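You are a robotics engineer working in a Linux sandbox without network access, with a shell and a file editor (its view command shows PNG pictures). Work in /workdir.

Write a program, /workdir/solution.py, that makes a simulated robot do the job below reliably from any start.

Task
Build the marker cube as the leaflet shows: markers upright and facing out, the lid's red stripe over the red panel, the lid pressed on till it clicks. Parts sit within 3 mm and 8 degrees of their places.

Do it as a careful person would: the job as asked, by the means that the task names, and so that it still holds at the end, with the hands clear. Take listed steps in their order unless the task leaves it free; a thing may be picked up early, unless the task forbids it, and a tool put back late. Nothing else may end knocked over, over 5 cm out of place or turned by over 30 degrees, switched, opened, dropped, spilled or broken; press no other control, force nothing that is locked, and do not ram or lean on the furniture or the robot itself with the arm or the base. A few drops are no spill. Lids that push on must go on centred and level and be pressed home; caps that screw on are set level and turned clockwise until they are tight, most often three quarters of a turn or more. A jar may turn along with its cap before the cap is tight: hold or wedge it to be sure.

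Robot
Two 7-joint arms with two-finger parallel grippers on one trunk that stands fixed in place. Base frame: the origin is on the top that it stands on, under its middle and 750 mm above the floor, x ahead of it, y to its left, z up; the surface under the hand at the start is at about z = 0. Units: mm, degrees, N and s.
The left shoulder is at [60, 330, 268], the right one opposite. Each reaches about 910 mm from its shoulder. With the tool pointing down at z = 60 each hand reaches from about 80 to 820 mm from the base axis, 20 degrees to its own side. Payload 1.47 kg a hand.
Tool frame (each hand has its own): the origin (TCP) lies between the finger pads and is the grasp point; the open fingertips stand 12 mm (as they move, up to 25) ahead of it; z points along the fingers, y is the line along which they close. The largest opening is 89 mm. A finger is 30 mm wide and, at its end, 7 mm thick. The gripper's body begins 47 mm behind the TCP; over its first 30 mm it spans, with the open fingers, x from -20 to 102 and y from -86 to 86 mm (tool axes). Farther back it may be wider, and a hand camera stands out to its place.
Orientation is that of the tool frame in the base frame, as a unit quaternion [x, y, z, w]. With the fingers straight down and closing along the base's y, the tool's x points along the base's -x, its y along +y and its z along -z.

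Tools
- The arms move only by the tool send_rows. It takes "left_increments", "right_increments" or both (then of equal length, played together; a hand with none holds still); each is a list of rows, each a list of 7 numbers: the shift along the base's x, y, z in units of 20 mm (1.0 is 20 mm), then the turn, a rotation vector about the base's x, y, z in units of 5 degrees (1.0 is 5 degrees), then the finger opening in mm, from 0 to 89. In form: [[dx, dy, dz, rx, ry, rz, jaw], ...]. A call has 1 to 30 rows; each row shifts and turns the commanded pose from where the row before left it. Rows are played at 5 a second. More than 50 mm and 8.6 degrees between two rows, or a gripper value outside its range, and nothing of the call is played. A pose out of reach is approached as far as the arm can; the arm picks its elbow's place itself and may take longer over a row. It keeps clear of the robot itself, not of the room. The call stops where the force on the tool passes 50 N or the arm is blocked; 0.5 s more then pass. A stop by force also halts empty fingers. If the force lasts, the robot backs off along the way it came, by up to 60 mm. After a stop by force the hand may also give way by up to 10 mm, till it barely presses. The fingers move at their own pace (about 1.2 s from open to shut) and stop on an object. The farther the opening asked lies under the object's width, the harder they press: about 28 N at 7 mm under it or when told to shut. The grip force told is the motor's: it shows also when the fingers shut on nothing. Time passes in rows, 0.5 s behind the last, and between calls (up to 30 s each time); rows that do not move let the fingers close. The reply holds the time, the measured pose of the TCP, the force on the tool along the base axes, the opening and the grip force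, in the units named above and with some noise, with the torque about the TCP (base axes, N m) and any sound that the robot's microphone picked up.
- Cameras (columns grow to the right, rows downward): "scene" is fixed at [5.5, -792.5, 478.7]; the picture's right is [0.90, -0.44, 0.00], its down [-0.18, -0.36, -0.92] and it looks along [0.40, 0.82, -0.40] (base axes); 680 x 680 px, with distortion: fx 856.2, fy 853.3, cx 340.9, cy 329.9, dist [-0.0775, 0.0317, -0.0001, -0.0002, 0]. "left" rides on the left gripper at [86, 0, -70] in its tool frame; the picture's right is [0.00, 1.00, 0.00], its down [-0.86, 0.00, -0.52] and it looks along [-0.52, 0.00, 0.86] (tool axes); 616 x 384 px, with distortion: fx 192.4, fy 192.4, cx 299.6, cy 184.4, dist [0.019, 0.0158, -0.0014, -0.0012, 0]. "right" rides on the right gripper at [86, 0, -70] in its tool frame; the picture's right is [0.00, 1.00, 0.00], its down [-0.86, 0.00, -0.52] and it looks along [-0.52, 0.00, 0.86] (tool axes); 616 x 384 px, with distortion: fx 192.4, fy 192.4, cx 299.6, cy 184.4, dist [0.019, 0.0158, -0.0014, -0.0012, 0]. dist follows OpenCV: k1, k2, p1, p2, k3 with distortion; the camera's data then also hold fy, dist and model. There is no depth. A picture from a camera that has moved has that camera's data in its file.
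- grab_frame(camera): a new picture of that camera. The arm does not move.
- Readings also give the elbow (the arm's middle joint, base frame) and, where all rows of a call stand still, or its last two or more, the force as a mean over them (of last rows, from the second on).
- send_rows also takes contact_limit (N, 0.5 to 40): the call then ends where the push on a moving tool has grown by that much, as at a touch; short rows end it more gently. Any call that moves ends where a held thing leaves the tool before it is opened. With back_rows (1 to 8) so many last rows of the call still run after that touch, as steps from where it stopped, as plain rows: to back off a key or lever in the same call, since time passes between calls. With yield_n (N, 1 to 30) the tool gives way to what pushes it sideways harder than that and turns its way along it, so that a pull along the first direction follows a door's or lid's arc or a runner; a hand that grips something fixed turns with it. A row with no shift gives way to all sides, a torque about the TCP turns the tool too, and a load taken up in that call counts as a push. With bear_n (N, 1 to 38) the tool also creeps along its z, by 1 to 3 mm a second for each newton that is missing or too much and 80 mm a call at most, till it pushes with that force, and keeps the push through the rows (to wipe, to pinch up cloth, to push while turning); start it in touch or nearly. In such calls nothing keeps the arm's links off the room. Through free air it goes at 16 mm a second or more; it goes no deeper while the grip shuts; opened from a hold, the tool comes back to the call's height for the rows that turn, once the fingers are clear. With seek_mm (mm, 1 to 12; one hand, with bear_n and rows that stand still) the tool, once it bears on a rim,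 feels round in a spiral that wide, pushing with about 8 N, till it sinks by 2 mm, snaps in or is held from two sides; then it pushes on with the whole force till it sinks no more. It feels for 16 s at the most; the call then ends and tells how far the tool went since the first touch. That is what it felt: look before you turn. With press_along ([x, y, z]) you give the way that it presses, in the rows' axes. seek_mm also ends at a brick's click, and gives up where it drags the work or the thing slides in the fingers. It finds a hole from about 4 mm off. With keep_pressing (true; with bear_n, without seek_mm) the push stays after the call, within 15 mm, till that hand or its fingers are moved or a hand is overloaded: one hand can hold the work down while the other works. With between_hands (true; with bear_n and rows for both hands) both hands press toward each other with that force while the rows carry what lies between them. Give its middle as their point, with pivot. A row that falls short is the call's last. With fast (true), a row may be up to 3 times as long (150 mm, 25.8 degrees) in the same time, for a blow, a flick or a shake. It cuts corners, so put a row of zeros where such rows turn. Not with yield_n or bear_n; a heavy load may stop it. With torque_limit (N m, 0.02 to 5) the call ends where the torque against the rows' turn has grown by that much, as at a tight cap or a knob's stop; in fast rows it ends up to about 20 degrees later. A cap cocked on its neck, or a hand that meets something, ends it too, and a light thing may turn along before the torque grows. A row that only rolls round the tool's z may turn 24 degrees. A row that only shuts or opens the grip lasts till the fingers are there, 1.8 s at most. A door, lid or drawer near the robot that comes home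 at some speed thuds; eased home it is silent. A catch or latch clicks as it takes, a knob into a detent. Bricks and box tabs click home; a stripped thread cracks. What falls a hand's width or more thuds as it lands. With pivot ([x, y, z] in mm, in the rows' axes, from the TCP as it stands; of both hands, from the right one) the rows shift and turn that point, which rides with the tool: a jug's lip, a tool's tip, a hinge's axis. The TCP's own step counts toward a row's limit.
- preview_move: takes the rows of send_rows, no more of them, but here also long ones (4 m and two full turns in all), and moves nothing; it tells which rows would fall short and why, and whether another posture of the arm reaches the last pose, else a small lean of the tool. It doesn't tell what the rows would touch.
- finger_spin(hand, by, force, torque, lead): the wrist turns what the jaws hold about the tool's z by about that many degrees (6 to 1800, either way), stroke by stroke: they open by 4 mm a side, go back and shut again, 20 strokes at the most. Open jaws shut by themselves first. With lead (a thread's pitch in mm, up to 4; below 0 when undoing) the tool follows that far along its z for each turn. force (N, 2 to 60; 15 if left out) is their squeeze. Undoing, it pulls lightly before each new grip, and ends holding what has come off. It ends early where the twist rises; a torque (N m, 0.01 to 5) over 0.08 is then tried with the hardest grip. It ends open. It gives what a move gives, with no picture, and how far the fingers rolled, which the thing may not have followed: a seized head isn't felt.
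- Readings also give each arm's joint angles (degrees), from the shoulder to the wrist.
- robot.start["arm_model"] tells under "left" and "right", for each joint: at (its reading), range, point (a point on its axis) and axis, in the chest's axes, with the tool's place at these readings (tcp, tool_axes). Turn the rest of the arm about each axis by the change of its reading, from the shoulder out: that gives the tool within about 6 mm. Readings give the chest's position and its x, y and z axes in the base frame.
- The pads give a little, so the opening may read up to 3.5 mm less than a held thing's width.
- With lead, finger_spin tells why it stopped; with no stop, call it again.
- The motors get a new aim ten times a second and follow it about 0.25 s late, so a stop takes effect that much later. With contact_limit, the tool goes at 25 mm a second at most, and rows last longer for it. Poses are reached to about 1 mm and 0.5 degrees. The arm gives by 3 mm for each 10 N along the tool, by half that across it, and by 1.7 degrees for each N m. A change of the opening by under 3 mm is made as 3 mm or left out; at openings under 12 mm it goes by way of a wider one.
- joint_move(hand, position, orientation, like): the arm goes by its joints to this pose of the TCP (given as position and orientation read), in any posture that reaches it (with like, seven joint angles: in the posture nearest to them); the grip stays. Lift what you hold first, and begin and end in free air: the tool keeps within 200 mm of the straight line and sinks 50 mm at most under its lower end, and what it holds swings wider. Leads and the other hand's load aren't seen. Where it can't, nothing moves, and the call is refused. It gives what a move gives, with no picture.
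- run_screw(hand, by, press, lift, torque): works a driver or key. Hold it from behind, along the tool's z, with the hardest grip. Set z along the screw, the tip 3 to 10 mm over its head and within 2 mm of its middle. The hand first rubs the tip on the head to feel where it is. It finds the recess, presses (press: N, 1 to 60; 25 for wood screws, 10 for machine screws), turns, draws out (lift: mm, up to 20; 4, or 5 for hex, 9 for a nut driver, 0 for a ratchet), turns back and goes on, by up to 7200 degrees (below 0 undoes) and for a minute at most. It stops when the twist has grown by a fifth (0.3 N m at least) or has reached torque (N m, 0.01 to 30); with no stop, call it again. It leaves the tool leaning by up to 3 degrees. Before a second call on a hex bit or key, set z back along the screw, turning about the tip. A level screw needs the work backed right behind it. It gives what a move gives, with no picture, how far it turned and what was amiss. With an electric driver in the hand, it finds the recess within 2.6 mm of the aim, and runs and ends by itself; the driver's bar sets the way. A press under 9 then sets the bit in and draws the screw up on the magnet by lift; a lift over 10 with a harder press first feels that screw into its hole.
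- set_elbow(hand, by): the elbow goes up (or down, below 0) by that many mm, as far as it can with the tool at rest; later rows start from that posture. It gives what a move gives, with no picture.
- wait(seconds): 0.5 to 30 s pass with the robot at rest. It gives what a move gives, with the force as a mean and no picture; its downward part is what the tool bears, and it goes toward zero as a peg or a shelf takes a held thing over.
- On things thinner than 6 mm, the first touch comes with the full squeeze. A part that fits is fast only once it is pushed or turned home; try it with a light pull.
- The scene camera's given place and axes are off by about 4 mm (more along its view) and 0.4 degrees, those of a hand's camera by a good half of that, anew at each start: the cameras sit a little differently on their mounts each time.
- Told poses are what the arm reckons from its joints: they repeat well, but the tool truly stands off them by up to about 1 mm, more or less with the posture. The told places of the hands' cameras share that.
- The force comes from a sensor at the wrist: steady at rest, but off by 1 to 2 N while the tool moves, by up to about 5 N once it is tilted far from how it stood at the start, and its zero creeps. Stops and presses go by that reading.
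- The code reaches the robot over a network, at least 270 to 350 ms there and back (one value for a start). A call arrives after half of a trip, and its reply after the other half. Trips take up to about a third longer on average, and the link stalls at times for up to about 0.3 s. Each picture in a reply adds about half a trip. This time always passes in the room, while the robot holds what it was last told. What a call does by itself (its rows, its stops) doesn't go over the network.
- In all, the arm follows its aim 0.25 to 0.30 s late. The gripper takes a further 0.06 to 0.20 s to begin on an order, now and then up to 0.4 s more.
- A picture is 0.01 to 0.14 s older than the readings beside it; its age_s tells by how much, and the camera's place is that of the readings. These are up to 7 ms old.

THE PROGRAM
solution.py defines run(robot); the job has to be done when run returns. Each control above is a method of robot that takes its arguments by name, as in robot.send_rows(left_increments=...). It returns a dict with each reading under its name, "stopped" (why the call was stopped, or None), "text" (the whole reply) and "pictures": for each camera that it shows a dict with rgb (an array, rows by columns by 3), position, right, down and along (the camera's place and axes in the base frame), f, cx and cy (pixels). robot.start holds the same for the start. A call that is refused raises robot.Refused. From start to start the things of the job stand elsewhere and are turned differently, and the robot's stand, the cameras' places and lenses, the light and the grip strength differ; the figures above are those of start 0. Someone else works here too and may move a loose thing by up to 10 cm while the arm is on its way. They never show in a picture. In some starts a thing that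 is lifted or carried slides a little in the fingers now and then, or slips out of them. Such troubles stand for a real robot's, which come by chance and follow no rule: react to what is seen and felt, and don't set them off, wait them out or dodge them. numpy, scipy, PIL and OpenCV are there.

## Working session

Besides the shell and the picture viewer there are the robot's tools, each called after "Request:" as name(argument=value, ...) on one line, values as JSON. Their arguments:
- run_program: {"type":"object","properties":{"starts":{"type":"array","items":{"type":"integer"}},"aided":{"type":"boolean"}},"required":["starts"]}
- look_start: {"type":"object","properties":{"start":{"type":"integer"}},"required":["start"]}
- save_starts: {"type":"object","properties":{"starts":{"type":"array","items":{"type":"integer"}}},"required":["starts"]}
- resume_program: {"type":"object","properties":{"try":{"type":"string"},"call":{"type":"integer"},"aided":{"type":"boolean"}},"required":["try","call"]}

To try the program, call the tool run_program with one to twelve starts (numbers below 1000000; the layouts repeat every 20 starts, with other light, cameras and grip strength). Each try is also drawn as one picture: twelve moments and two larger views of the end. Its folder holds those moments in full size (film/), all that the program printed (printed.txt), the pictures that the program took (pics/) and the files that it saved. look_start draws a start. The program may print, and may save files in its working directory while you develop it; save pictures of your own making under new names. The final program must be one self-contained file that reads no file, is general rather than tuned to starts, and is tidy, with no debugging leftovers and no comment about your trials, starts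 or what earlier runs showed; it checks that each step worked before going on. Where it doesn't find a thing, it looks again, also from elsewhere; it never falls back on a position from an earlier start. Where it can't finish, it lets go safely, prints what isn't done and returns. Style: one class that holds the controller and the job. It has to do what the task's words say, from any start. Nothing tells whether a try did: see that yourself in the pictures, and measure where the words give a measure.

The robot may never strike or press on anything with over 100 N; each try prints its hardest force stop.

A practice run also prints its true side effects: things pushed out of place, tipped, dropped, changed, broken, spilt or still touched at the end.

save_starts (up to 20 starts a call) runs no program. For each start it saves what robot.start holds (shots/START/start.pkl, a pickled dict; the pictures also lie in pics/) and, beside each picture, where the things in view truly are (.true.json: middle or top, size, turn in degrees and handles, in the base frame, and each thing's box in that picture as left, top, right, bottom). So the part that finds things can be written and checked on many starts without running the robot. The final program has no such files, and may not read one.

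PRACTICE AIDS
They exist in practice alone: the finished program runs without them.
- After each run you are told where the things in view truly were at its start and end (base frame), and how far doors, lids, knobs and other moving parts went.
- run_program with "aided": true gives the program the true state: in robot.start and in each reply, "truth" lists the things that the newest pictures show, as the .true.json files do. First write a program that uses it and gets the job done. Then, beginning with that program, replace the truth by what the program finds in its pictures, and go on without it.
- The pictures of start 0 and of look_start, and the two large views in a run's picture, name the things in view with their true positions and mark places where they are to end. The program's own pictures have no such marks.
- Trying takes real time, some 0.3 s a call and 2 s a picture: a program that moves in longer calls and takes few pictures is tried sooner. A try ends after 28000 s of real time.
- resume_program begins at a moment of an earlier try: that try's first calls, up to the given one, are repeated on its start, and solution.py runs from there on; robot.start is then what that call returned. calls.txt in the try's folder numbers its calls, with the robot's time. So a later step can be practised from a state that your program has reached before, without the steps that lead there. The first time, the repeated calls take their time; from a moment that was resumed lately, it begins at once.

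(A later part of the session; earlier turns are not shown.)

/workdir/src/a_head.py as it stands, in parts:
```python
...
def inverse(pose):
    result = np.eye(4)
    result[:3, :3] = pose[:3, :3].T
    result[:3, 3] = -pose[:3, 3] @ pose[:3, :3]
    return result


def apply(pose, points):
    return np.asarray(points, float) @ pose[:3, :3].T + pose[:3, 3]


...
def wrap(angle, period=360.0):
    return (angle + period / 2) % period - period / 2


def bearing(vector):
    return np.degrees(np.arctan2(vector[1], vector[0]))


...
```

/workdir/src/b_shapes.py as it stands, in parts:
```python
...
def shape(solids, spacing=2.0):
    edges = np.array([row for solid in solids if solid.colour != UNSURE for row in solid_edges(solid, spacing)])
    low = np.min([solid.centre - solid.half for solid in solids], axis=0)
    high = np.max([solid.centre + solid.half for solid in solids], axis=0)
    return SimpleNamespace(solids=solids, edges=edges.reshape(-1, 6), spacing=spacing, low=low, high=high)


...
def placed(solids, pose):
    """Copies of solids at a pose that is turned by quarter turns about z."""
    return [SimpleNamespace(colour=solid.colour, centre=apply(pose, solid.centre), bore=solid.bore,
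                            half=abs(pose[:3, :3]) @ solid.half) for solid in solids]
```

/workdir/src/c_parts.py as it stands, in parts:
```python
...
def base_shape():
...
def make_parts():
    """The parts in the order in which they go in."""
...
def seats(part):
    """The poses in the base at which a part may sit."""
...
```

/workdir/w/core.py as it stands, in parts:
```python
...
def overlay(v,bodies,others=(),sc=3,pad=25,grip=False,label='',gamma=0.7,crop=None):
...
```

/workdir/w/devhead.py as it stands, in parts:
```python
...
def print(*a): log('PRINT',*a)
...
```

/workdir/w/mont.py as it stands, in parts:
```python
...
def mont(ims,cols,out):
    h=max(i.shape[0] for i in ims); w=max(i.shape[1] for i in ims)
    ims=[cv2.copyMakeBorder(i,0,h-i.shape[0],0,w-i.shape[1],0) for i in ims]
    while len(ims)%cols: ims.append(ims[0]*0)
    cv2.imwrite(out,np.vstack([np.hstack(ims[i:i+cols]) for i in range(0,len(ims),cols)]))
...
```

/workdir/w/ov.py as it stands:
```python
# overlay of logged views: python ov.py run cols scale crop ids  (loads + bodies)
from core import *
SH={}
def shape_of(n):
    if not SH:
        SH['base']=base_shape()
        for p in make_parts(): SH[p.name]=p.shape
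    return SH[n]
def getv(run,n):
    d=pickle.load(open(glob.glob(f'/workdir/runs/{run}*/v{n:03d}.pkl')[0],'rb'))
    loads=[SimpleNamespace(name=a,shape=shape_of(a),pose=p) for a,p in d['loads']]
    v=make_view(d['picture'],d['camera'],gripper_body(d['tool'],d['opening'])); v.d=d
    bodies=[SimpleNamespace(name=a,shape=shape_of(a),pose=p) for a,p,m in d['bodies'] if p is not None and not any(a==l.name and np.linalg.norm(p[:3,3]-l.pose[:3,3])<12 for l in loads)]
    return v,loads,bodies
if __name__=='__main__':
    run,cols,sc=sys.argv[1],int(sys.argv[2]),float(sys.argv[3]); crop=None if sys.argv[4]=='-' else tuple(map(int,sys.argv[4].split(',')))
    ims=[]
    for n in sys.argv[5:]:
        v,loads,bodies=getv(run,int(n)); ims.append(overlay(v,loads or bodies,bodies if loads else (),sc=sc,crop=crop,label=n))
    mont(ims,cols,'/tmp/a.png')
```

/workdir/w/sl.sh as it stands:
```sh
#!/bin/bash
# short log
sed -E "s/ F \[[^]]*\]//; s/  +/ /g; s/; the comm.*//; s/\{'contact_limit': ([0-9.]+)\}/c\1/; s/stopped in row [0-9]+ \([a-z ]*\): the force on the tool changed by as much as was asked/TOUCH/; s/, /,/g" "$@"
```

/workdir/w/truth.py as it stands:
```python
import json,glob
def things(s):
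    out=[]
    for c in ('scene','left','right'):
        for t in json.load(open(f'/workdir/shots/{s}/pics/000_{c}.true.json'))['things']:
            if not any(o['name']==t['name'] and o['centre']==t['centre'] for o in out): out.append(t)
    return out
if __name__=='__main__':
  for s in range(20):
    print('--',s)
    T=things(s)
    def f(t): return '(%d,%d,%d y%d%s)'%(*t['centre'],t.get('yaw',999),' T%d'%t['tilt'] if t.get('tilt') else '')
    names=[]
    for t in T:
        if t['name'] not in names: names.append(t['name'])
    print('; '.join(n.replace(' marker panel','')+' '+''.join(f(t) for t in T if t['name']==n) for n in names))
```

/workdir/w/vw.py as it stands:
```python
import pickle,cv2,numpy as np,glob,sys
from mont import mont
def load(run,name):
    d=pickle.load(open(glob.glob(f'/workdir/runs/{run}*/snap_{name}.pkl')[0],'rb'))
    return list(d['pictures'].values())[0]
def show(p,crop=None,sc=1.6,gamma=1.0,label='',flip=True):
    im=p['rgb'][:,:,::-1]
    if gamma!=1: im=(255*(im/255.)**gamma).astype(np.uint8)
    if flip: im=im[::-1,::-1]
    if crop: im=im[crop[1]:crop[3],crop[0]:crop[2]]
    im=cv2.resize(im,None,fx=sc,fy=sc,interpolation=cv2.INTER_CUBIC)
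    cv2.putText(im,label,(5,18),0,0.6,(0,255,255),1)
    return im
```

View /tmp/a.png

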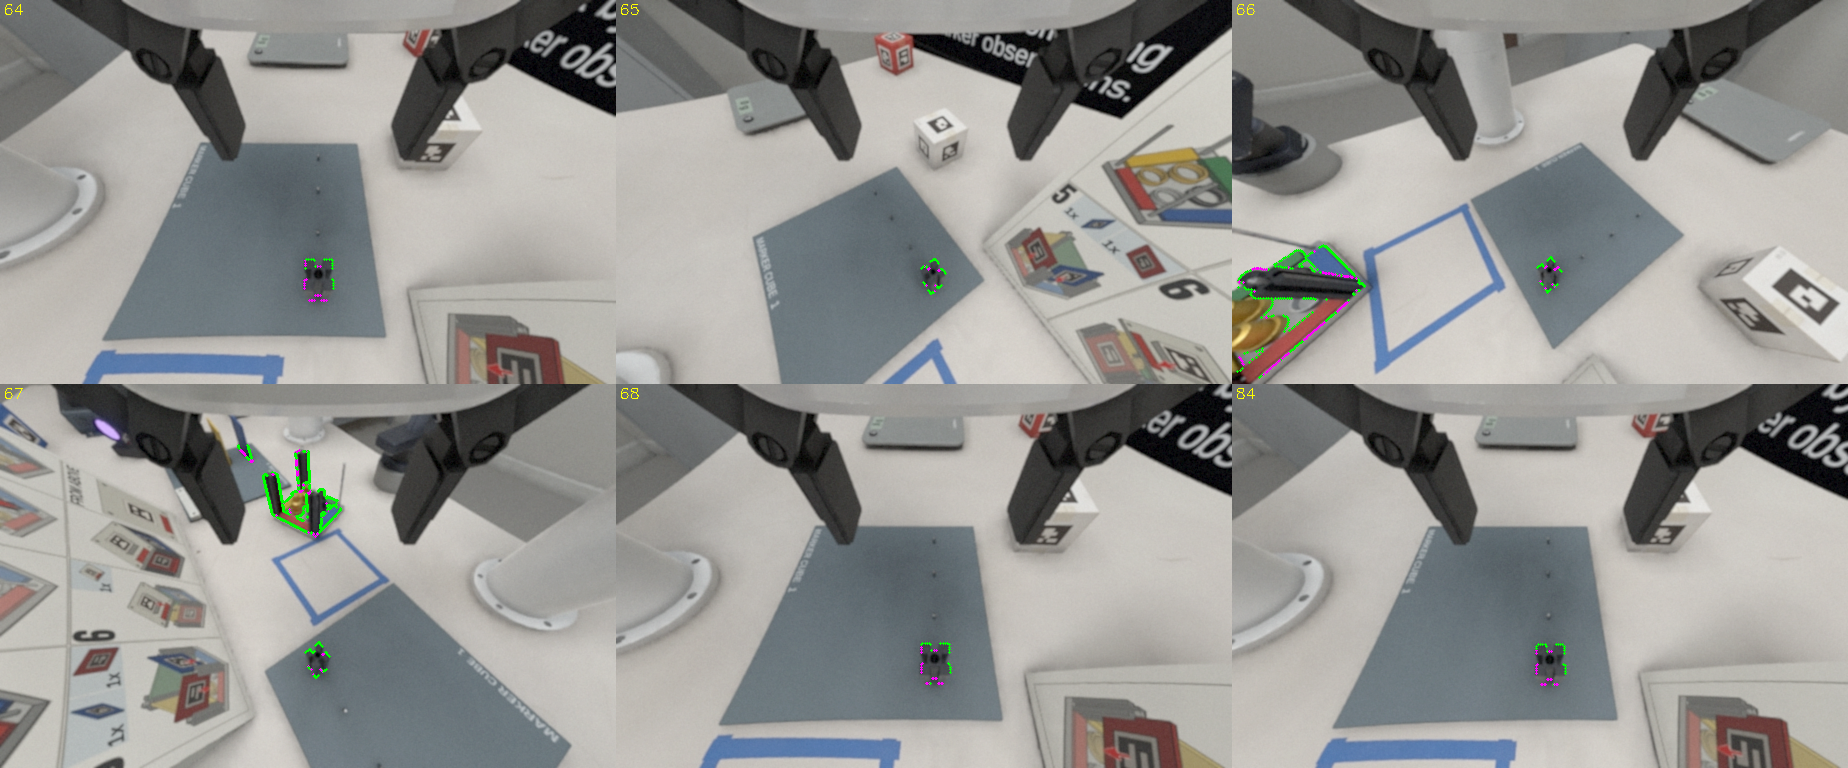

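```bash
cd /workdir; grep -H '^sight' runs/01[5-8]*/log.txt | awk '{for(i=1;i<=NF;i++) if($i=="q" && $(i+1)<0.6) print}' | sed 's/runs.//; s/.log.txt//' | cut -c1-170; echo; awk '/view 28/{f=1} f{print} /view 33/{exit}' runs/018_start224/log.txt | bash w/sl.sh | cut -c1-190
```

```text
015_start201:sight steel weight (225.15 174.06 7.89 y6.7 t0.0) moved [-0.1 -0.4  0.4  0.  -0.   4. ] q 0.52 0.78 41
015_start201:sight corner post (398.95 205.65 8.01 y0.1 t0.0) moved [ 0.   0.6  0.  -0.   0.  -0.7] q 0.55 0.74 43
015_start204:sight brass weight (365.35 350.81 7.93 y5.4 t0.0) moved [ 0.9 -0.4  0.5 -0.   0.  -0.6] q 0.43 0.46 41
015_start204:sight brass weight (463.51 471.99 -5.20 y12.1 t0.8) moved [-1.4 -0.4 -5.1 -0.3  0.8  7. ] q 0.18 0.38 94
015_start206:sight brass weight (247.54 443.65 7.97 y-0.6 t0.0) moved [  2.9  -1.2   0.1  -0.    0.  -10.3] q 0.49 0.58 38
015_start206:sight brass weight (253.02 311.27 7.96 y5.6 t0.0) moved [-0.4  0.3  0.2 -0.  -0.   3.4] q 0.5 0.57 40
015_start206:sight corner post (335.82 312.89 8.06 y87.5 t0.0) moved [ 0.  -0.  -0.  -0.  -0.   1.9] q 0.5 0.69 42
015_start206:sight corner post (344.22 480.56 7.96 y87.0 t0.0) moved [ 0.5 -1.1  0.3 -0.   0.   0.4] q 0.57 0.79 42
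015_start206:sight base (317.51 156.47 0.86 y124.2 t0.0) moved [-0.6  1.1  1.2  0.   0.   0. ] q 0.58 0.76 423
015_start206:sight base (317.34 156.71 0.24 y124.2 t0.0) moved [-0.2  0.2 -0.6 -0.   0.   0.1] q 0.54 0.71 782
015_start219:sight corner post (347.98 223.94 7.99 y90.0 t0.0) moved [ 0.4  0.2  0.2 -0.  -0.   2. ] q 0.53 0.71 42
018_start220:sight corner post (305.05 218.21 8.14 y81.6 t0.0) moved [-0.1 -0.1 -0.  -0.  -0.  -1.6] q 0.53 0.71 42
018_start220:sight base (293.36 32.63 0.17 y141.8 t0.0) moved [-0.   0.1 -0.3  0.   0.  -0.2] q 0.55 0.76 421
018_start220:sight base (293.31 32.70 0.31 y141.9 t0.0) moved [-0.1  0.1  0.1 -0.  -0.   0.1] q 0.59 0.8 758
018_start220:sight base (293.38 32.36 -0.07 y141.8 t0.0) moved [ 0.1 -0.3 -0.4  0.   0.  -0.1] q 0.53 0.76 425
018_start220:sight base (293.35 32.45 0.05 y141.9 t0.0) moved [-0.   0.1  0.1 -0.  -0.   0.1] q 0.57 0.82 777
018_start224:sight corner post (399.48 257.18 8.11 y0.3 t0.0) moved [-0.2 -0.4 -0.1  0.  -0.   0.6] q 0.48 0.69 42
018_start224:sight base (374.90 34.69 1.10 y14.4 t0.0) moved [-0.4 -0.4  0.7  0.  -0.  -0.3] q 0.55 0.74 459
018_start224:sight base (374.96 34.92 1.09 y14.3 t0.0) moved [ 0.1  0.2 -0.  -0.   0.  -0.1] q 0.59 0.81 809
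018_start227:sight corner post (340.53 348.99 8.12 y-9.0 t0.0) moved [ 1.3  0.   0.2 -0.   0.  -0.2] q 0.57 0.72 46
018_start227:sight corner post (348.77 404.45 8.12 y-10.2 t0.0) moved [ 0.4 -0.5  0.5 -0.  -0.  -2.6] q 0.54 0.76 42
018_start227:sight corner post (322.56 238.99 8.07 y81.7 t0.0) moved [ 0.9  0.7  0.2 -0.   0.   0.8] q 0.53 0.71 45
018_start227:sight base (313.80 77.44 0.47 y-20.1 t0.0) moved [ 0.3  0.4 -0.4 -0.   0.   0.5] q 0.52 0.72 438
018_start227:sight base (313.68 77.31 0.37 y-20.2 t0.0) moved [-0.1 -0.1 -0.1  0.  -0.  -0.1] q 0.58 0.79 811
018_start228:sight corner post (400.57 257.99 8.13 y89.7 t0.0) moved [-0.7 -0.   0.2 -0.   0.  -5.4] q 0.51 0.71 42
018_start228:sight base (330.36 70.61 0.20 y-25.8 t0.0) moved [ 0.7 -0.6 -0.5 -0.   0.   0. ] q 0.59 0.82 429
018_start229:sight brass weight (285.44 168.96 0.02 y0.9 t0.0) moved [ 0.   0.5 -0.1  0.   0.   5.2] q 0.45 0.47 40
018_start229:sight brass weight (284.75 169.94 -6.88 y-3.0 t0.3) moved [-0.7  1.  -6.9  0.3 -0.1 -3.9] q 0.38 0.41 90
018_start229:sight brass weight (285.40 168.83 0.03 y2.1 t0.0) moved [-0.6  0.3 -0.1  0.   0.   3.4] q 0.43 0.45 40
018_start229:sight brass weight (285.73 168.66 0.03 y3.4 t0.0) moved [-0.5 -0.1 -0.   0.   0.   3.6] q 0.44 0.46 39
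018_start229:sight brass weight (285.88 167.29 8.01 y2.5 t0.0) moved [-0.6 -0.7  0.   0.   0.   0.4] q 0.47 0.5 40
018_start229:sight brass weight (285.89 167.24 7.92 y2.0 t0.0) moved [ 0.  -0.  -0.1  0.  -0.  -0.5] q 0.29 0.33 98
018_start229:sight brass weight (285.53 168.51 0.03 y5.2 t0.0) moved [-0.5  0.2 -0.1  0.   0.   4.1] q 0.45 0.47 38
018_start229:sight brass weight (285.29 169.52 -6.45 y-2.2 t0.5) moved [-0.2  1.  -6.5  0.5 -0.2 -7.4] q 0.35 0.37 89
018_start232:sight corner post (397.68 236.38 8.11 y-1.7 t0.0) moved [-0.9  1.  -0.5 -0.  -0.  -0.4] q 0.56 0.76 42
018_start233:sight corner post (401.22 256.22 8.09 y-0.0 t0.0) moved [ 0.4  0.3 -0.2 -0.   0.  -0.2] q 0.52 0.73 45
018_start234:sight brass weight (345.40 310.28 7.93 y-3.9 t0.0) moved [-0.1 -0.5 -0.1 -0.   0.  -3. ] q 0.56 0.58 38
018_start234:sight corner post (389.92 255.18 8.08 y92.2 t0.0) moved [-0.4  0.2 -0.2 -0.   0.  -0.2] q 0.44 0.63 43
018_start234:sight corner post (389.97 255.25 8.08 y1.9 t0.0) moved [-0.3  0.2 -0.1 -0.  -0.  -0.3] q 0.44 0.63 43
018_start234:sight corner post (390.09 255.11 8.10 y2.5 t0.0) moved [-0.2  0.3 -0.1 -0.   0.   0.1] q 0.45 0.64 42
018_start234:sight corner post (389.93 255.07 8.08 y2.7 t0.0) moved [-0.2 -0.  -0.   0.   0.   0.6] q 0.42 0.62 42
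018_start234:sight corner post (390.24 255.33 8.08 y2.1 t0.0) moved [ 0.1  0.4 -0.   0.  -0.  -0.1] q 0.43 0.62 42
018_start234:sight corner post (389.94 255.40 8.08 y1.2 t0.0) moved [-0.4  0.3 -0.  -0.  -0.  -0.3] q 0.47 0.67 43
018_start234:sight base (238.18 -10.07 0.80 y112.7 t0.0) moved [-0.2 -0.5 -0.2  0.   0.   0. ] q 0.58 0.76 458
018_start239:sight corner post (347.41 222.92 8.12 y-0.1 t0.0) moved [-0.3  0.  -0.3 -0.   0.   0.5] q 0.56 0.74 42

 view 28 left
load [ 0.1 0.26 -0.06 -0.05 -0.32 0. ] slide 0 0.94 0.94 1.0 27
sight base (374.52 36.25 -0.19 y14.3 t0.0) moved [-0. 0.2 -0.3 -0. -0. 0. ] q 0.89 0.97 505
 mv125 l t234 [353.2 47.3 171.9] y-255 e [ 0.1 -0.9 0.7 -0.1 -0.2 0.2] o 13.7 26.9 J [40,-8,4,136,1,52,-32] 
 mv126 l t235 [353.9 48.8 89.9] y-256 e [ 0.8 0.6 0.2 0.1 0.1 -0.2] o 13.7 26.5 J [40,1,4,141,0,38,-32] 
 view 29 left
load [ 0.1 0.3 -0.13 -0.08 -0.31 0. ] slide 0 0.95 0.95 1.0 21
sight base (374.57 36.03 -0.15 y14.2 t0.0) moved [ 0.1 -0.2 0. 0. 0. -0.1] q 0.86 0.98 1003
 mv128 l t238 [353.2 47.8 78.2] y-256 e [-0.2 -0.2 -0.6 0.1 0.1 -0.1] o 13.7 26.2 J [40,3,4,141,0,36,-32] c6 
 mv129 l t240 [353.1 48.1 65.1] y-256 e [-0.4 0.2 7.3 0. 0. 0. ] o 13.7 27.0 J [40,5,4,142,0,33,-32] c6 TOUCH
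INSERT brass weight [0 0] height -0.7 [-0.25 0.4 ]
 mv130 l t241 [353.1 48.1 65. ] y-256 e [-0.4 0.2 7.2 0. 0. 0. ] o 27.9 0.0 J [40,5,4,142,0,33,-32] 
 mv131 l t243 [352.9 48.5 155.5] y-256 e [-0.2 0.4 -0.1 -0.2 -0.3 0.2] o 27.9 0.1 J [39,-7,4,137,1,49,-32] 
 view 30 left
check brass weight whole 0.89 [ 0. 0.2 0.2 0. -0. -0.1] part 0.97 0.0 8 [0. 0. 0. 0. 0. 0.]
==== steel weight
plans [(4.2,'r',-182,'s0'),(7.3,'l',-182,'s20'),(7.6,'r',-2,'s20'),(7.7,'r',-182,'s20')]
 mv133 l t247 [301.8 287.4 247.6] y-259 e [ 0.1 -1.1 0.1 -0. 0. 0.1] o 27.9 0.0 J [26,-49,-12,152,-9,76,-59] 
 mv134 l t250 [250.6 529. 339.1] y-240 e [ 0.2 0.5 -0.4 -0.1 -0.1 0.2] o 27.9 0.1 J [10,-53,-33,131,-26,96,-74] 
 mv135 l t252 [250.8 528.4 339.3] y-240 e [ 0.4 -0.1 -0.2 0.1 0.1 0.2] o 27.9 0.1 J [-32,-40,-9,133,-6,87,-99] elbow 
 mv136 r t254 [ 234.9 -277.2 278.2] y-118 e [-0.1 -0.3 -0.4 -0.1 0.3 -0.1] o 88.8 0.1 J [7,-63,6,153,5,90,-52] 
 mv137 r t257 [220.6 -23.4 217.1] y-133 e [ 0.3 0.8 -0.2 0.1 0. 0.2] o 88.8 0.2 J [6,-37,49,140,29,69,-10] 
 mv138 r t259 [221. -23.8 217.5] y-133 e [ 0.7 0.4 0.2 0.2 -0. 0.2] o 88.8 0.0 J [44,-25,16,142,8,62,9] elbow 
 mv139 r t262 [207.1 213.5 158.9] y-179 e [ 1.5 -14.9 3. -0.3 0. 3.2] o 88.8 0.1 J [52,24,27,100,-12,60,82] 
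 mv140 r t263 [207.4 213.2 159. ] y-179 e [ 1.8 -15.2 3.1 -0.3 0. 3.3] o 88.8 0.1 J [52,24,27,100,-12,59,82] 
 mv141 r t265 [219.6 -24.2 218.8] y-133 e [-1.4 -0.4 1.3 0.3 0.1 -0.2] o 88.8 0.0 J [43,-25,17,142,9,62,8] 
PRINT steel weight: the right arm fell short
TROUBLE steel weight the right arm fell short
==== steel weight
plans [(5.0,'r',-182,'s0'),(7.3,'l',-182,'s20'),(7.6,'r',-2,'s20'),(8.2,'l',-182,'s35')]
 mv142 r t268 [207.2 214.4 158.2] y-179 e [ 1.6 -14. 2.3 -0.2 -0.1 2.7] o 88.8 0.1 J [51,24,28,100,-13,59,83] 
 mv143 r t269 [207. 213.9 158.5] y-179 e [ 1.4 -14.5 2.6 -0.1 -0.1 2.9] o 88.8 0.2 J [51,24,28,100,-13,59,82] 
 mv144 r t271 [219.8 -24.5 218.5] y-133 e [ 0.2 -0.3 -0.3 -0.1 -0. 0. ] o 88.8 0.1 J [40,-26,20,142,10,62,7] 
PRINT steel weight: the right arm fell short
TROUBLE steel weight the right arm fell short
==== steel weight
plans [(5.8,'r',-182,'s0'),(7.3,'l',-182,'s20'),(7.6,'r',-2,'s20'),(8.2,'l',-182,'s35')]
 mv145 r t274 [205.8 214.5 159.8] y-179 e [ 0.2 -13.9 3.9 0.1 -0. 2.9] o 88.8 0.1 J [48,24,31,100,-14,59,83] 
 mv146 r t275 [205.8 214. 159.9] y-179 e [ 0.2 -14.4 4. 0.2 -0.1 3.1] o 88.8 0.1 J [48,24,31,100,-14,59,83] elbow 
 mv147 r t276 [205.8 214. 159.9] y-179 e [ 0.2 -14.4 4. 0.2 -0.1 3.1] o 88.8 0.0 J [48,24,31,100,-14,59,83] 
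 mv148 r t277 [205.8 214. 159.9] y-179 e [ 0.2 -14.4 4. 0.2 -0.1 3.1] o 88.8 0.0 J [48,24,31,100,-14,59,83] elbow 
 mv149 r t280 [220.6 -24.9 217.9] y-134 e [ 0.8 -0.4 -0.6 0.2 -0.2 -0.2] o 88.8 0.0 J [40,-26,20,142,10,62,7] 
PRINT steel weight: the right arm fell short
TROUBLE steel weight the right arm fell short
==== steel weight
plans [(6.6,'r',-182,'s0'),(7.3,'l',-182,'s20'),(7.6,'r',-2,'s20'),(8.2,'l',-182,'s35')]
 mv150 r t282 [206.5 215. 159.1] y-179 e [ 0.9 -13.4 3.2 -0.5 0.4 3.1] o 88.8 0.1 J [48,25,31,99,-14,60,83] 
 mv151 r t284 [206.7 214.7 159.3] y-179 e [ 1.1 -13.7 3.4 -0.3 0.3 3.1] o 88.8 0.0 J [69,22,6,100,-2,59,75] elbow 
 mv152 r t285 [206.6 214.7 159.2] y-179 e [ 1. -13.7 3.3 -0.3 0.3 3.1] o 88.8 0.0 J [69,22,6,100,-3,59,75] 
 mv153 r t288 [220.4 -25.4 217.6] y-134 e [-0.2 -0.5 -0.3 0.2 0.1 -0.1] o 88.8 0.1 J [63,-24,-1,143,0,61,16] 
PRINT steel weight: the right arm fell short
TROUBLE steel weight the right arm fell short
==== steel weight
plans [(7.3,'l',-182,'s20'),(7.4,'r',-182,'s0'),(7.6,'r',-2,'s20'),(8.2,'l',-182,'s35')]
 mv154 r t290 [ 235.4 -277.8 278.4] y-118 e [ 0.1 -0.3 -0.3 0.3 0. -0.1] o 88.8 0.0 J [51,-68,-20,152,-18,94,-20] 
 mv155 r t293 [ 250.6 -529.4 339.3] y-120 e [ 0.4 0.1 -0.6 -0.3 -0.2 -0.2] o 88.8 0.1 J [45,-75,-39,127,-43,116,-49] 
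 mv156 r t295 [ 251.1 -529. 339.5] y-120 e [ 0.9 0.5 -0.4 -0.5 -0. 0.3] o 88.8 0.0 J [-22,-42,-16,133,-11,88,-94] elbow 
 mv157 l t297 [208.4 408.6 265.3] y-196 e [-0.2 0.1 -0.7 0. -0.3 -0.1] o 88.4 0.0 J [-41,-62,12,153,5,93,-52] 
 mv158 l t300 [166.6 288.5 192.4] y-184 e [ 0.2 0.1 0.1 -0.2 0.2 -0.1] o 88.4 0.1 J [-20,-72,26,165,20,102,-18] 
 mv159 l t302 [144.8 227.9 156. ] y-182 e [-0.6 -0.4 0.5 0.4 0. 0.2] o 88.4 0.0 J [-4,-66,32,168,30,97,2] 
 mv160 l t303 [145. 228.1 155.9] y-181 e [-0.4 -0.2 0.4 0.1 0. 0.4] o 88.4 0.0 J [17,-59,14,169,19,89,17] elbow 
 mv161 l t304 [145.9 228.3 144.6] y-182 e [ 0.5 -0. -0.9 0.2 0. -0.2] o 88.4 0.1 J [17,-58,15,171,20,86,16] 
 view 31 left
sight steel weight (217.64 227.44 10.47 y-92.3 t90.0) moved [ 0.3 -0.2 -0.3 -0. -0. -0.5] q 0.93 1.0 96
plans [(7.3,'l',-182,'s20'),(8.2,'l',-182,'s35'),(17.6,'l',-182,'s0'),(18.1,'l',-2,'s20')]
 mv163 l t307 [220.3 225.8 145. ] y-182 e [-0.7 -0.1 0.4 -0.4 -0.1 -0.2] o 33.5 0.1 J [10,-37,14,161,15,75,11] 
 mv164 l t309 [220.6 226.1 60. ] y-182 e [-0.4 0.2 0.6 0.2 0. 0.3] o 33.5 0.1 J [10,-22,17,168,17,54,10] 
 view 32 left
sight steel weight (217.70 227.39 10.80 y-92.3 t90.0) moved [ 0.1 -0. 0.3 0. 0. 0. ] q 0.82 0.88 160
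 mv166 l t311 [218.4 226.1 54. ] y-183 e [-0.7 0.2 -0.1 -0.3 -0.2 -0.2] o 33.5 0.0 J [11,-21,17,168,18,52,10] 
 mv167 l t313 [211.2 226.2 31.2] y-182 e [ 0.5 -0. 0.2 0.2 0.4 0.3] o 33.5 0.1 J [11,-16,18,170,19,46,10] c6 
 mv168 l t315 [211.4 226.2 31.3] y-182 e [ 0.7 -0. 0.3 0.2 0.3 0.3] o 21.6 26.0 J [11,-16,18,170,19,46,10] 
 mv169 l t317 [211.4 226.6 51. ] y-182 e [ 0. 0.4 -0.3 0. 0. 0. ] o 21.6 26.0 J [11,-22,17,169,18,52,10] 
 mv170 l t318 [211.3 226.4 158.9] y-182 e [-0.1 -0.2 -0.2 0. 0. 0. ] o 21.6 25.9 J [11,-40,13,160,14,79,13] 
 mv171 l t322 [199.6 175.2 158.7] y-257 e [ 0.2 -0.4 -0.4 -0.1 0. 0. ] o 21.6 25.4 J [34,-35,21,157,3,74,-28] 
 mv172 l t324 [187.5 124.7 159.3] y32 e [ 0. 0.1 0.2 -0.1 0.1 -0.2] o 21.6 26.0 J [56,-42,19,164,-8,61,-74] 
 mv173 l t326 [181. 99.4 159.2] y-2 e [-0.5 0.4 0.1 -0.2 -0.3 0. ] o 21.6 26.2 J [66,-48,12,170,-14,52,-100] 
 mv174 l t328 [182.1 99.2 60.8] y-2 e [ 0.6 0.2 -0.5 0.4 0.2 -0.1] o 21.6 26.6 J [54,-26,20,176,-25,25,-88] 
 mv175 l t330 [181.9 99.1 31.2] y-2 e [ 0.4 0.1 14.9 -0.2 0.1 -0.1] o 21.6 25.6 J [39,-18,31,175,-38,15,-76] c6 TOUCH
 mv176 l t332 [181.8 99.2 31.2] y-2 e [ 0.3 0.2 14.9 -0.1 0.2 -0.2] o 34.1 0.1 J [39,-18,31,175,-38,15,-76] 
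 mv177 l t334 [171.1 99.2 59.9] y-2 e [-0.2 -0.5 -0. 0. 0. 0. ] o 34.1 0.1 J [56,-27,21,176,-23,25,-86] 
 mv178 l t336 [170.8 99.3 155.3] y-2 e [-0.3 0.1 -0. 0. 0. 0. ] o 34.1 0.0 J [68,-48,12,170,-14,52,-98] 
==== steel weight
plans [(3.4,'l',-2,'s0'),(3.4,'r',-2,'s0'),(3.5,'l',-182,'s0'),(3.6,'r',-182,'s0')]
 mv179 l t337 [252.9 96.5 155.4] y-2 e [ 0.8 0.3 0.1 0. -0. 0.2] o 88.8 0.1 J [64,-29,-14,156,-8,52,-125] 
 mv180 l t338 [251.7 96. 145.2] y-2 e [-0.4 -0.2 -0.1 0.2 -0.2 0.2] o 88.8 0.0 J [64,-28,-13,157,-8,50,-125] 
 view 33 left
```

```bash
cd /workdir; for d in runs/018_start2{20,24,28,34,39,23}; do echo $d; awk '/==== lid/{f=1} f{print}' $d/log.txt | grep -v '^  mv\|plans\|PRINT' | cut -c1-150; done
```

```text
runs/018_start220
==== lid
  view 78 right
sight lid (259.32 -161.44 8.24 y-1.3 t0.0) moved [ 0.2 -0.1  0.3 -0.   0.   0. ] q 0.93 1.0 270
  view 79 right
sight lid (259.20 -161.28 8.58 y-1.3 t0.0) moved [-0.1  0.2  0.3 -0.  -0.  -0. ] q 0.86 1.0 495
  view 80 right
load [-0.73  0.09  0.29  0.06 -0.15 -0.15] slide 0 0.95 0.95 0.99 238
sight base (293.36 32.63 0.17 y141.8 t0.0) moved [-0.   0.1 -0.3  0.   0.  -0.2] q 0.55 0.76 421
  view 81 right
load [-0.84  0.11  0.37  0.03 -0.18 -0.16] slide 0 0.96 0.96 0.99 238
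sight base (293.31 32.70 0.31 y141.9 t0.0) moved [-0.1  0.1  0.1 -0.  -0.   0.1] q 0.59 0.8 758
INSERT lid [0 0] height 6.83 [-0.19 -0.03]
INSERT lid [0 0] height 6.93 [-0.39 -0.13]
INSERT lid [1. 0.] height 7.33 [ 2.1  -0.52]
INSERT lid [-1.  0.] height 7.53 [-0.63 -0.96]
INSERT lid [0. 1.] height 5.73 [0.3  0.48]
INSERT lid [-0. -1.] height 7.53 [ 0.67 -1.97]
TROUBLE lid it does not go in
==== lid
  view 82 right
load [-0.87  0.15  0.38 -0.07 -0.18 -0.13] slide 0 0.96 0.96 0.99 239
sight base (293.38 32.36 -0.07 y141.8 t0.0) moved [ 0.1 -0.3 -0.4  0.   0.  -0.1] q 0.53 0.76 425
  view 83 right
load [-0.88  0.15  0.39 -0.12 -0.17 -0.16] slide 0 0.96 0.96 0.99 235
sight base (293.35 32.45 0.05 y141.9 t0.0) moved [-0.   0.1  0.1 -0.  -0.   0.1] q 0.57 0.82 777
INSERT lid [0 0] height 7.18 [-0.13 -0.79]
INSERT lid [0 0] height 1.58 [0.65 0.03]
  view 84 right
check lid whole 0.71 [-0.5  0.   0.2  0.  -0.   0.3] part 0.81 1.0 267 [-0.22  0.04  0.45 -0.22 -0.46 -0.17]
runs/018_start224
==== lid
  view 80 right
sight lid (362.82 -138.18 8.09 y40.3 t0.0) moved [ 0.1 -0.   1.   0.   0.   0.1] q 0.92 1.0 270
  view 81 right
sight lid (362.78 -138.20 8.59 y40.3 t0.0) moved [-0.  -0.   0.5  0.   0.  -0. ] q 0.87 1.0 515
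  view 82 right
load [ 0.58 -0.1   0.38 -0.16  0.23  0.27] slide 0 0.8 0.8 0.95 257
sight base (374.90 34.69 1.10 y14.4 t0.0) moved [-0.4 -0.4  0.7  0.  -0.  -0.3] q 0.55 0.74 459
  view 83 right
load [ 0.6  -0.09  0.32 -0.19  0.19  0.27] slide 0 0.88 0.88 0.94 257
sight base (374.96 34.92 1.09 y14.3 t0.0) moved [ 0.1  0.2 -0.  -0.   0.  -0.1] q 0.59 0.81 809
INSERT lid [0 0] height 5.22 [0.19 0.19]
INSERT lid [0 0] height 4.72 [ 0.24 -0.29]
INSERT lid [1. 0.] height 5.72 [ 0.45 -0.65]
INSERT lid [-1.  0.] height 0.62 [-0.65 -0.06]
  view 84 right
check lid whole 0.73 [-0.4 -0.1 -1.   0.  -0.   0.1] part 0.77 1.0 287 [-0.01  0.03  0.01  0.15 -0.22 -0.  ]
runs/018_start228
==== lid
  view 81 right
sight lid (316.17 -174.54 8.05 y103.4 t0.0) moved [-0.5 -0.2  1.1 -0.  -0.   0. ] q 0.91 1.0 270
  view 82 right
sight lid (316.04 -174.56 8.35 y103.4 t0.0) moved [-0.1 -0.   0.3 -0.  -0.  -0.1] q 0.84 1.0 495
  view 83 right
load [ 0.21 -0.05  0.49 -0.11  0.07  0.17] slide 0 0.94 0.94 1.0 240
sight base (330.36 70.61 0.20 y-25.8 t0.0) moved [ 0.7 -0.6 -0.5 -0.   0.   0. ] q 0.59 0.82 429
  view 84 right
load [ 0.26 -0.06  0.43 -0.09  0.08  0.2 ] slide 0 0.96 0.96 0.99 238
sight base (330.35 70.73 0.29 y-25.8 t0.0) moved [-0.   0.1  0.1 -0.   0.  -0. ] q 0.6 0.84 791
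INSERT lid [0 0] height 5.97 [-0.28  0.09]
INSERT lid [0 0] height 6.27 [-0.05  0.03]
INSERT lid [1. 0.] height 1.27 [ 0.43 -0.01]
  view 85 right
check lid whole 0.69 [-0.   0.  -0.3  0.  -0.   0.1] part 0.77 0.99 269 [ 0.02 -0.13 -0.02 -0.2   0.05  0.17]
runs/018_start234
==== lid
  view 109 right
sight lid (400.17 -173.62 8.24 y2.6 t0.0) moved [-0.2  0.2 -0.  -0.   0.   0. ] q 0.93 1.0 270
  view 110 right
sight lid (400.16 -173.62 8.76 y2.6 t0.0) moved [-0.   0.   0.5  0.  -0.  -0. ] q 0.84 1.0 495
  view 111 right
load [-0.03 -0.02 -0.29 -0.06 -0.24  0.07] slide 0 0.91 0.91 0.98 247
sight base (238.18 -10.07 0.80 y112.7 t0.0) moved [-0.2 -0.5 -0.2  0.   0.   0. ] q 0.58 0.76 458
  view 112 right
load [-0.03 -0.02 -0.27 -0.1  -0.24  0.05] slide 0 0.96 0.96 0.97 240
sight base (238.09 -9.96 0.52 y112.8 t0.0) moved [-0.1  0.1 -0.3 -0.  -0.   0.1] q 0.64 0.83 857
INSERT lid [0 0] height 6.79 [ 0.03 -0.08]
INSERT lid [0 0] height 6.69 [0.33 0.12]
INSERT lid [1. 0.] height 6.79 [ 0.6  -0.53]
INSERT lid [-1.  0.] height 6.99 [-1.69 -0.7 ]
INSERT lid [0. 1.] height 1.09 [0.27 0.87]
  view 113 right
check lid whole 0.65 [-0.2 -0.6 -0.   0.  -0.  -0.3] part 0.72 1.0 270 [ 0.12 -0.08 -0.22  0.3  -0.27  0.31]
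runs/018_start239
==== lid
  view 76 right
sight lid (255.86 -231.56 7.97 y116.3 t0.0) moved [-0.3  0.3 -0.2  0.   0.   0. ] q 0.92 1.0 270
  view 77 right
sight lid (255.87 -231.49 8.40 y116.2 t0.0) moved [ 0.   0.1  0.4 -0.  -0.  -0.1] q 0.87 1.0 494
  view 78 right
load [ 0.63  0.15 -0.07 -0.31  0.07  0.13] slide 0 0.78 0.78 0.95 241
sight base (312.67 -26.67 0.05 y94.0 t0.0) moved [ 0.   0.3 -0.2  0.  -0.  -0.4] q 0.61 0.82 440
  view 79 right
load [ 0.66  0.14 -0.14 -0.39  0.08  0.1 ] slide 0 0.92 0.92 0.95 239
sight base (312.70 -26.63 0.21 y94.2 t0.0) moved [ 0.   0.   0.2 -0.   0.   0.2] q 0.66 0.89 836
INSERT lid [0 0] height 7.13 [-0.36  0.28]
INSERT lid [0 0] height 1.53 [ 0.23 -0.71]
  view 80 right
check lid whole 0.74 [ 0.1 -0.2 -0.1 -0.   0.   0. ] part 0.81 0.99 268 [ 0.12  0.29  0.11  0.26 -0.42  0.21]
runs/018_start223
==== lid
  view 86 left
sight lid (299.69 -6.55 6.95 y-116.5 t5.4) moved [-0.7 -0.7 -0.1 -1.4  0.9 -0.2] q 0.88 1.0 270
  view 87 left
sight lid (299.90 -6.63 7.10 y-116.5 t5.3) moved [ 0.2 -0.1  0.1  0.2  0.2 -0. ] q 0.82 1.0 495
  view 88 left
load [ 0.65 -0.12  0.09 -0.09 -0.19 -0.08] slide 0 0.93 0.93 0.98 238
sight base (318.92 173.75 0.54 y-81.7 t0.0) moved [-1.2 -0.3 -0.1  0.   0.   0. ] q 0.71 0.88 470
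  view 89 left
load [ 0.64 -0.11  0.09 -0.16 -0.21 -0.13] slide 0 0.94 0.94 0.97 240
sight base (318.84 173.53 0.05 y-81.8 t0.0) moved [-0.1 -0.2 -0.5  0.  -0.  -0. ] q 0.74 0.93 855
INSERT lid [0 0] height 1.47 [ 0.07 -0.07]
  view 90 left
check lid whole 0.77 [-0.1 -0.1  0.2  0.   0.  -0.1] part 0.81 1.0 248 [-0.03  0.16  0.18  1.04  0.28 -0.07]
```

```bash
cd /workdir/w; cat > lb.py <<'E'
# overlay whole base (with mounted parts) + load: python lb.py run cols scale ids
from ov import *
def whole(v):
    B=v.d['bodies']; base=B[0][1]; sol=base_shape().solids
    for (n,p,m),part in zip(B[1:],make_parts()):
        if m:
            seat=inverse(base)@p
            c=min(seats(part),key=lambda s:np.linalg.norm(s[:3,3]-seat[:3,3])); sol=sol+placed(part.shape.solids,c)
    return SimpleNamespace(name='base',kind='base',colour=None,shape=shape(sol),pose=base)
if __name__=='__main__':
    ims=[]
    for n in sys.argv[4:]:
        v,loads,bodies=getv(sys.argv[1],int(n)); ims.append(overlay(v,[whole(v)]+loads,(),sc=float(sys.argv[3]),label=n,pad=8))
    mont(ims,int(sys.argv[2]),'/tmp/a.png')
E
python lb.py 018_start220 2 3 80 81
```

```text
(no output)
```

View /tmp/a.png

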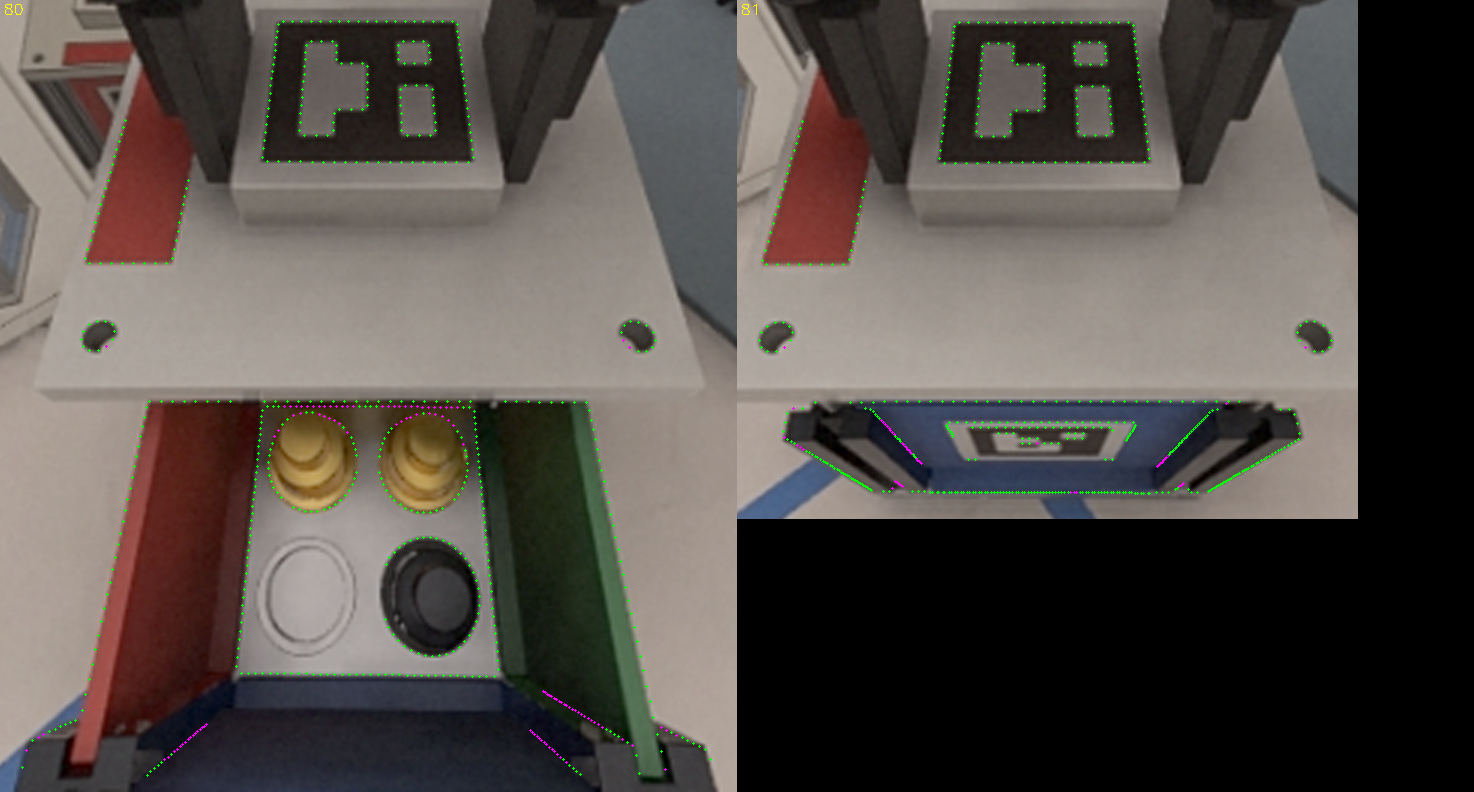

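```bash
cd /workdir/w; cat > le.py <<'E'
from core import *
for d in sorted(glob.glob('/workdir/runs/'+sys.argv[1]+'*')):
    for f in sorted(glob.glob(d+'/v*.pkl'))[-6:]:
        v=pickle.load(open(f,'rb'))
        if not v['loads'] or v['loads'][0][0]!='lid': continue
        T={t['name']:t for t in v['truth']}
        if 'cube lid' not in T or 'cube base' not in T: print(f,'no truth'); continue
        lid=v['loads'][0][1]; base=v['bodies'][0][1]
        tl,tb=T['cube lid'],T['cube base']
        el=np.array(tl['centre'])-apply(lid,[0,0,10.5]); eb=np.array(tb['centre'])-base[:3,3]
        R=v['tool'][:3,:3]
        print(f[14:],v['hand'][0],tl['centre'],tl['yaw'],tl['tilt'],'lid err',(el@R).round(1),round(wrap(tl['yaw']-bearing(lid[:,0])),1),'base',(eb@R)[:2].round(1),round(wrap(tb['yaw']-bearing(base[:,0])),1),'rel',((el-eb)@R)[:2].round(1))
E
python le.py 018
```

```text
018_start220/v080.pkl r [344.0, -8.0, 128.0] 143.0 0 lid err [ 0.7 -0.9  0.9] 0.7 base [ 1. -1.] 0.0 rel [-0.3  0.1]
018_start220/v081.pkl r [293.0, 32.0, 130.0] 142.0 1 lid err [ 0.5 -0.5  0.6] 0.1 base [ 0.8 -1.6] 0.2 rel [-0.3  1.2]
018_start220/v082.pkl r [344.0, -7.0, 129.0] 142.0 1 lid err [ 1.1 -0.2  0.4] -0.1 base [ 1.4 -0.6] 0.1 rel [-0.4  0.4]
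018_start220/v083.pkl r [292.0, 33.0, 130.0] 142.0 0 lid err [ 1.3 -0.3  0.4] 0.1 base [ 1.2 -0.2] 0.2 rel [ 0.1 -0.1]
018_start223/v088.pkl l [312.0, 239.0, 136.0] -81.0 0 lid err [-0.4 -0.6 -0. ] 0.6 base [0.3 0.1] -0.2 rel [-0.7 -0.7]
018_start223/v089.pkl l [320.0, 174.0, 130.0] -82.0 0 lid err [-0.3 -0.9  0.7] -0.1 base [-0.1 -1. ] -0.3 rel [-0.2  0.1]
018_start224/v082.pkl r [392.0, -28.0, 128.0] 14.0 0 lid err [0.3 0.2 0.6] -0.6 base [-0.2 -0.4] -0.7 rel [0.5 0.6]
018_start224/v083.pkl r [375.0, 35.0, 131.0] 14.0 0 lid err [-0.4  0.2  0.5] -0.4 base [0.1 0.1] -0.4 rel [-0.5  0.1]
018_start227/v083.pkl r [374.0, 54.0, 129.0] -20.0 0 lid err [ 0.6 -0.1 -0.5] 0.5 base [-0.1  0.9] 0.6 rel [ 0.7 -1. ]
018_start227/v084.pkl r [314.0, 78.0, 131.0] -20.0 0 lid err [-0.2  0.7 -0.1] 0.1 base [-0.1  0.5] 0.1 rel [-0.2  0.2]
018_start228/v083.pkl r [270.0, 100.0, 129.0] -26.0 0 lid err [-0.4  0.   0.2] 0.2 base [0.8 1.2] -0.2 rel [-1.2 -1.2]
018_start228/v084.pkl r [330.0, 70.0, 130.0] -26.0 0 lid err [-0.5  0.6  0.3] -0.4 base [-0.1  0.5] -0.2 rel [-0.3  0.1]
018_start232/v080.pkl r [453.0, 71.0, 128.0] -112.0 0 lid err [0.4 0.2 0.4] 0.3 base [ 0.5 -0.8] 0.5 rel [-0.2  1. ]
018_start232/v081.pkl r [392.0, 97.0, 131.0] -112.0 0 lid err [ 1.1 -0.1  0.4] 0.4 base [ 0.3 -0.9] 0.2 rel [0.8 0.9]
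018_start233/v095.pkl r [329.0, 65.0, 129.0] 13.0 0 lid err [ 0.1 -0.3  0.1] 0.2 base [-0. -0.] -0.2 rel [ 0.1 -0.3]
018_start233/v096.pkl r [393.0, 80.0, 129.0] 13.0 0 lid err [ 0.2 -0.3  0.9] 0.1 base [ 0.4 -0.3] -0.2 rel [-0.2 -0.1]
018_start234/v111.pkl r [263.0, -69.0, 128.0] 113.0 0 lid err [-0.  -0.5  0.2] 0.3 base [-0.9 -0.7] 0.3 rel [0.8 0.2]
018_start234/v112.pkl r [238.0, -10.0, 131.0] 113.0 0 lid err [ 0.2 -0.3  1. ] 0.3 base [-0.6 -0.7] 0.3 rel [0.8 0.4]
018_start239/v078.pkl r [318.0, -92.0, 129.0] 94.0 1 lid err [0.9 0.1 0.2] -0.4 base [0.8 0.7] -0.4 rel [ 0.1 -0.6]
018_start239/v079.pkl r [313.0, -26.0, 130.0] 94.0 0 lid err [0.5 0.2 0.8] -0.1 base [0.3 0.1] -0.0 rel [0.2 0.1]
```

```bash
cd /workdir; grep -v '^  mv\|^  view' runs/007_start1/log.txt | cut -c1-120 | grep -n -i 'slip\|====\|left the' | head -30; grep -n 'left the tool' runs/007_start1/log.txt | cut -c1-110; for d in runs/01[5-8]*; do awk -v d=$d '/^====/{p=$2" "$3} /^load/{for(i=1;i<=NF;i++) if($i=="slide" && ($(i+1)>2)) print d,p,$(i+1)}' $d/log.txt; done; ls runs | tr '\n' ' '; grep -h -A3 'left the tool' runs/018_start229/texts.txt | cut -c1-300; grep -h 'heard\|thud' runs/018*/texts.txt | sort | uniq -c
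```

```text
2:==== brass weight
15:==== brass weight
28:==== steel weight
41:==== corner post
54:==== corner post
67:==== corner post
80:==== corner post
94:==== yellow panel
107:==== green panel
120:==== blue panel
133:==== red panel
146:==== lid
27:  mv20 l t37 [353.2 235.7  87.8] y-176 e [ 0.3  1.1 -0.4 -0.5  0.2 -0.1] F [-0.1 -0.2  0. ] o 4.0 0.1 J [23
61:  mv41 l t67 [318.9 294.2  87.7] y-186 e [ 0.1  0.4 -1.2 -0.2 -0.3 -0.3] F [-0.3  0.1  0.2] o 4.7 0.0 J [18
235:  mv149 l t243 [173.9 -31.  191.7] y-178 e [ 2.   1.4  0.3 -0.   0.  -0.5] F [0.3 0.2 0.3] o 8.6 0.1 J [-3
runs/018_start220 corner post 3
runs/018_start223 green panel 6
runs/018_start224 blue panel 6
runs/018_start227 red panel 3
runs/018_start232 corner post 14
runs/018_start239 green panel 5
002_start0 003_start0 004_start0 004_start14 004_start15 004_start25 004_start3 004_start50 004_start6 004_start9 005_start1 006_start1 007_start1 008_start1 008_start11 008_start2 008_start21 009_start8 010_start8 011_start2 012_start100 012_start103 012_start104 012_start105 012_start109 012_start110 012_start112 012_start113 012_start117 012_start118 013_start201 013_start203 013_start204 013_start206 013_start208 013_start219 014_start201 015_start201 015_start203 015_start204 015_start206 015_start208 015_start219 016_start204 017_start204 018_start220 018_start223 018_start224 018_start227 018_start228 018_start229 018_start232 018_start233 018_start234 018_start239 stopped in row 10 (left hand): the held thing left the tool; the commanded pose is now the measured one
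--120 send_rows
left joints allow a turn about the tool's z of: [200.0, -260.0]
--121 send_rows
      9 heard: snap
      3 heard: thud
```

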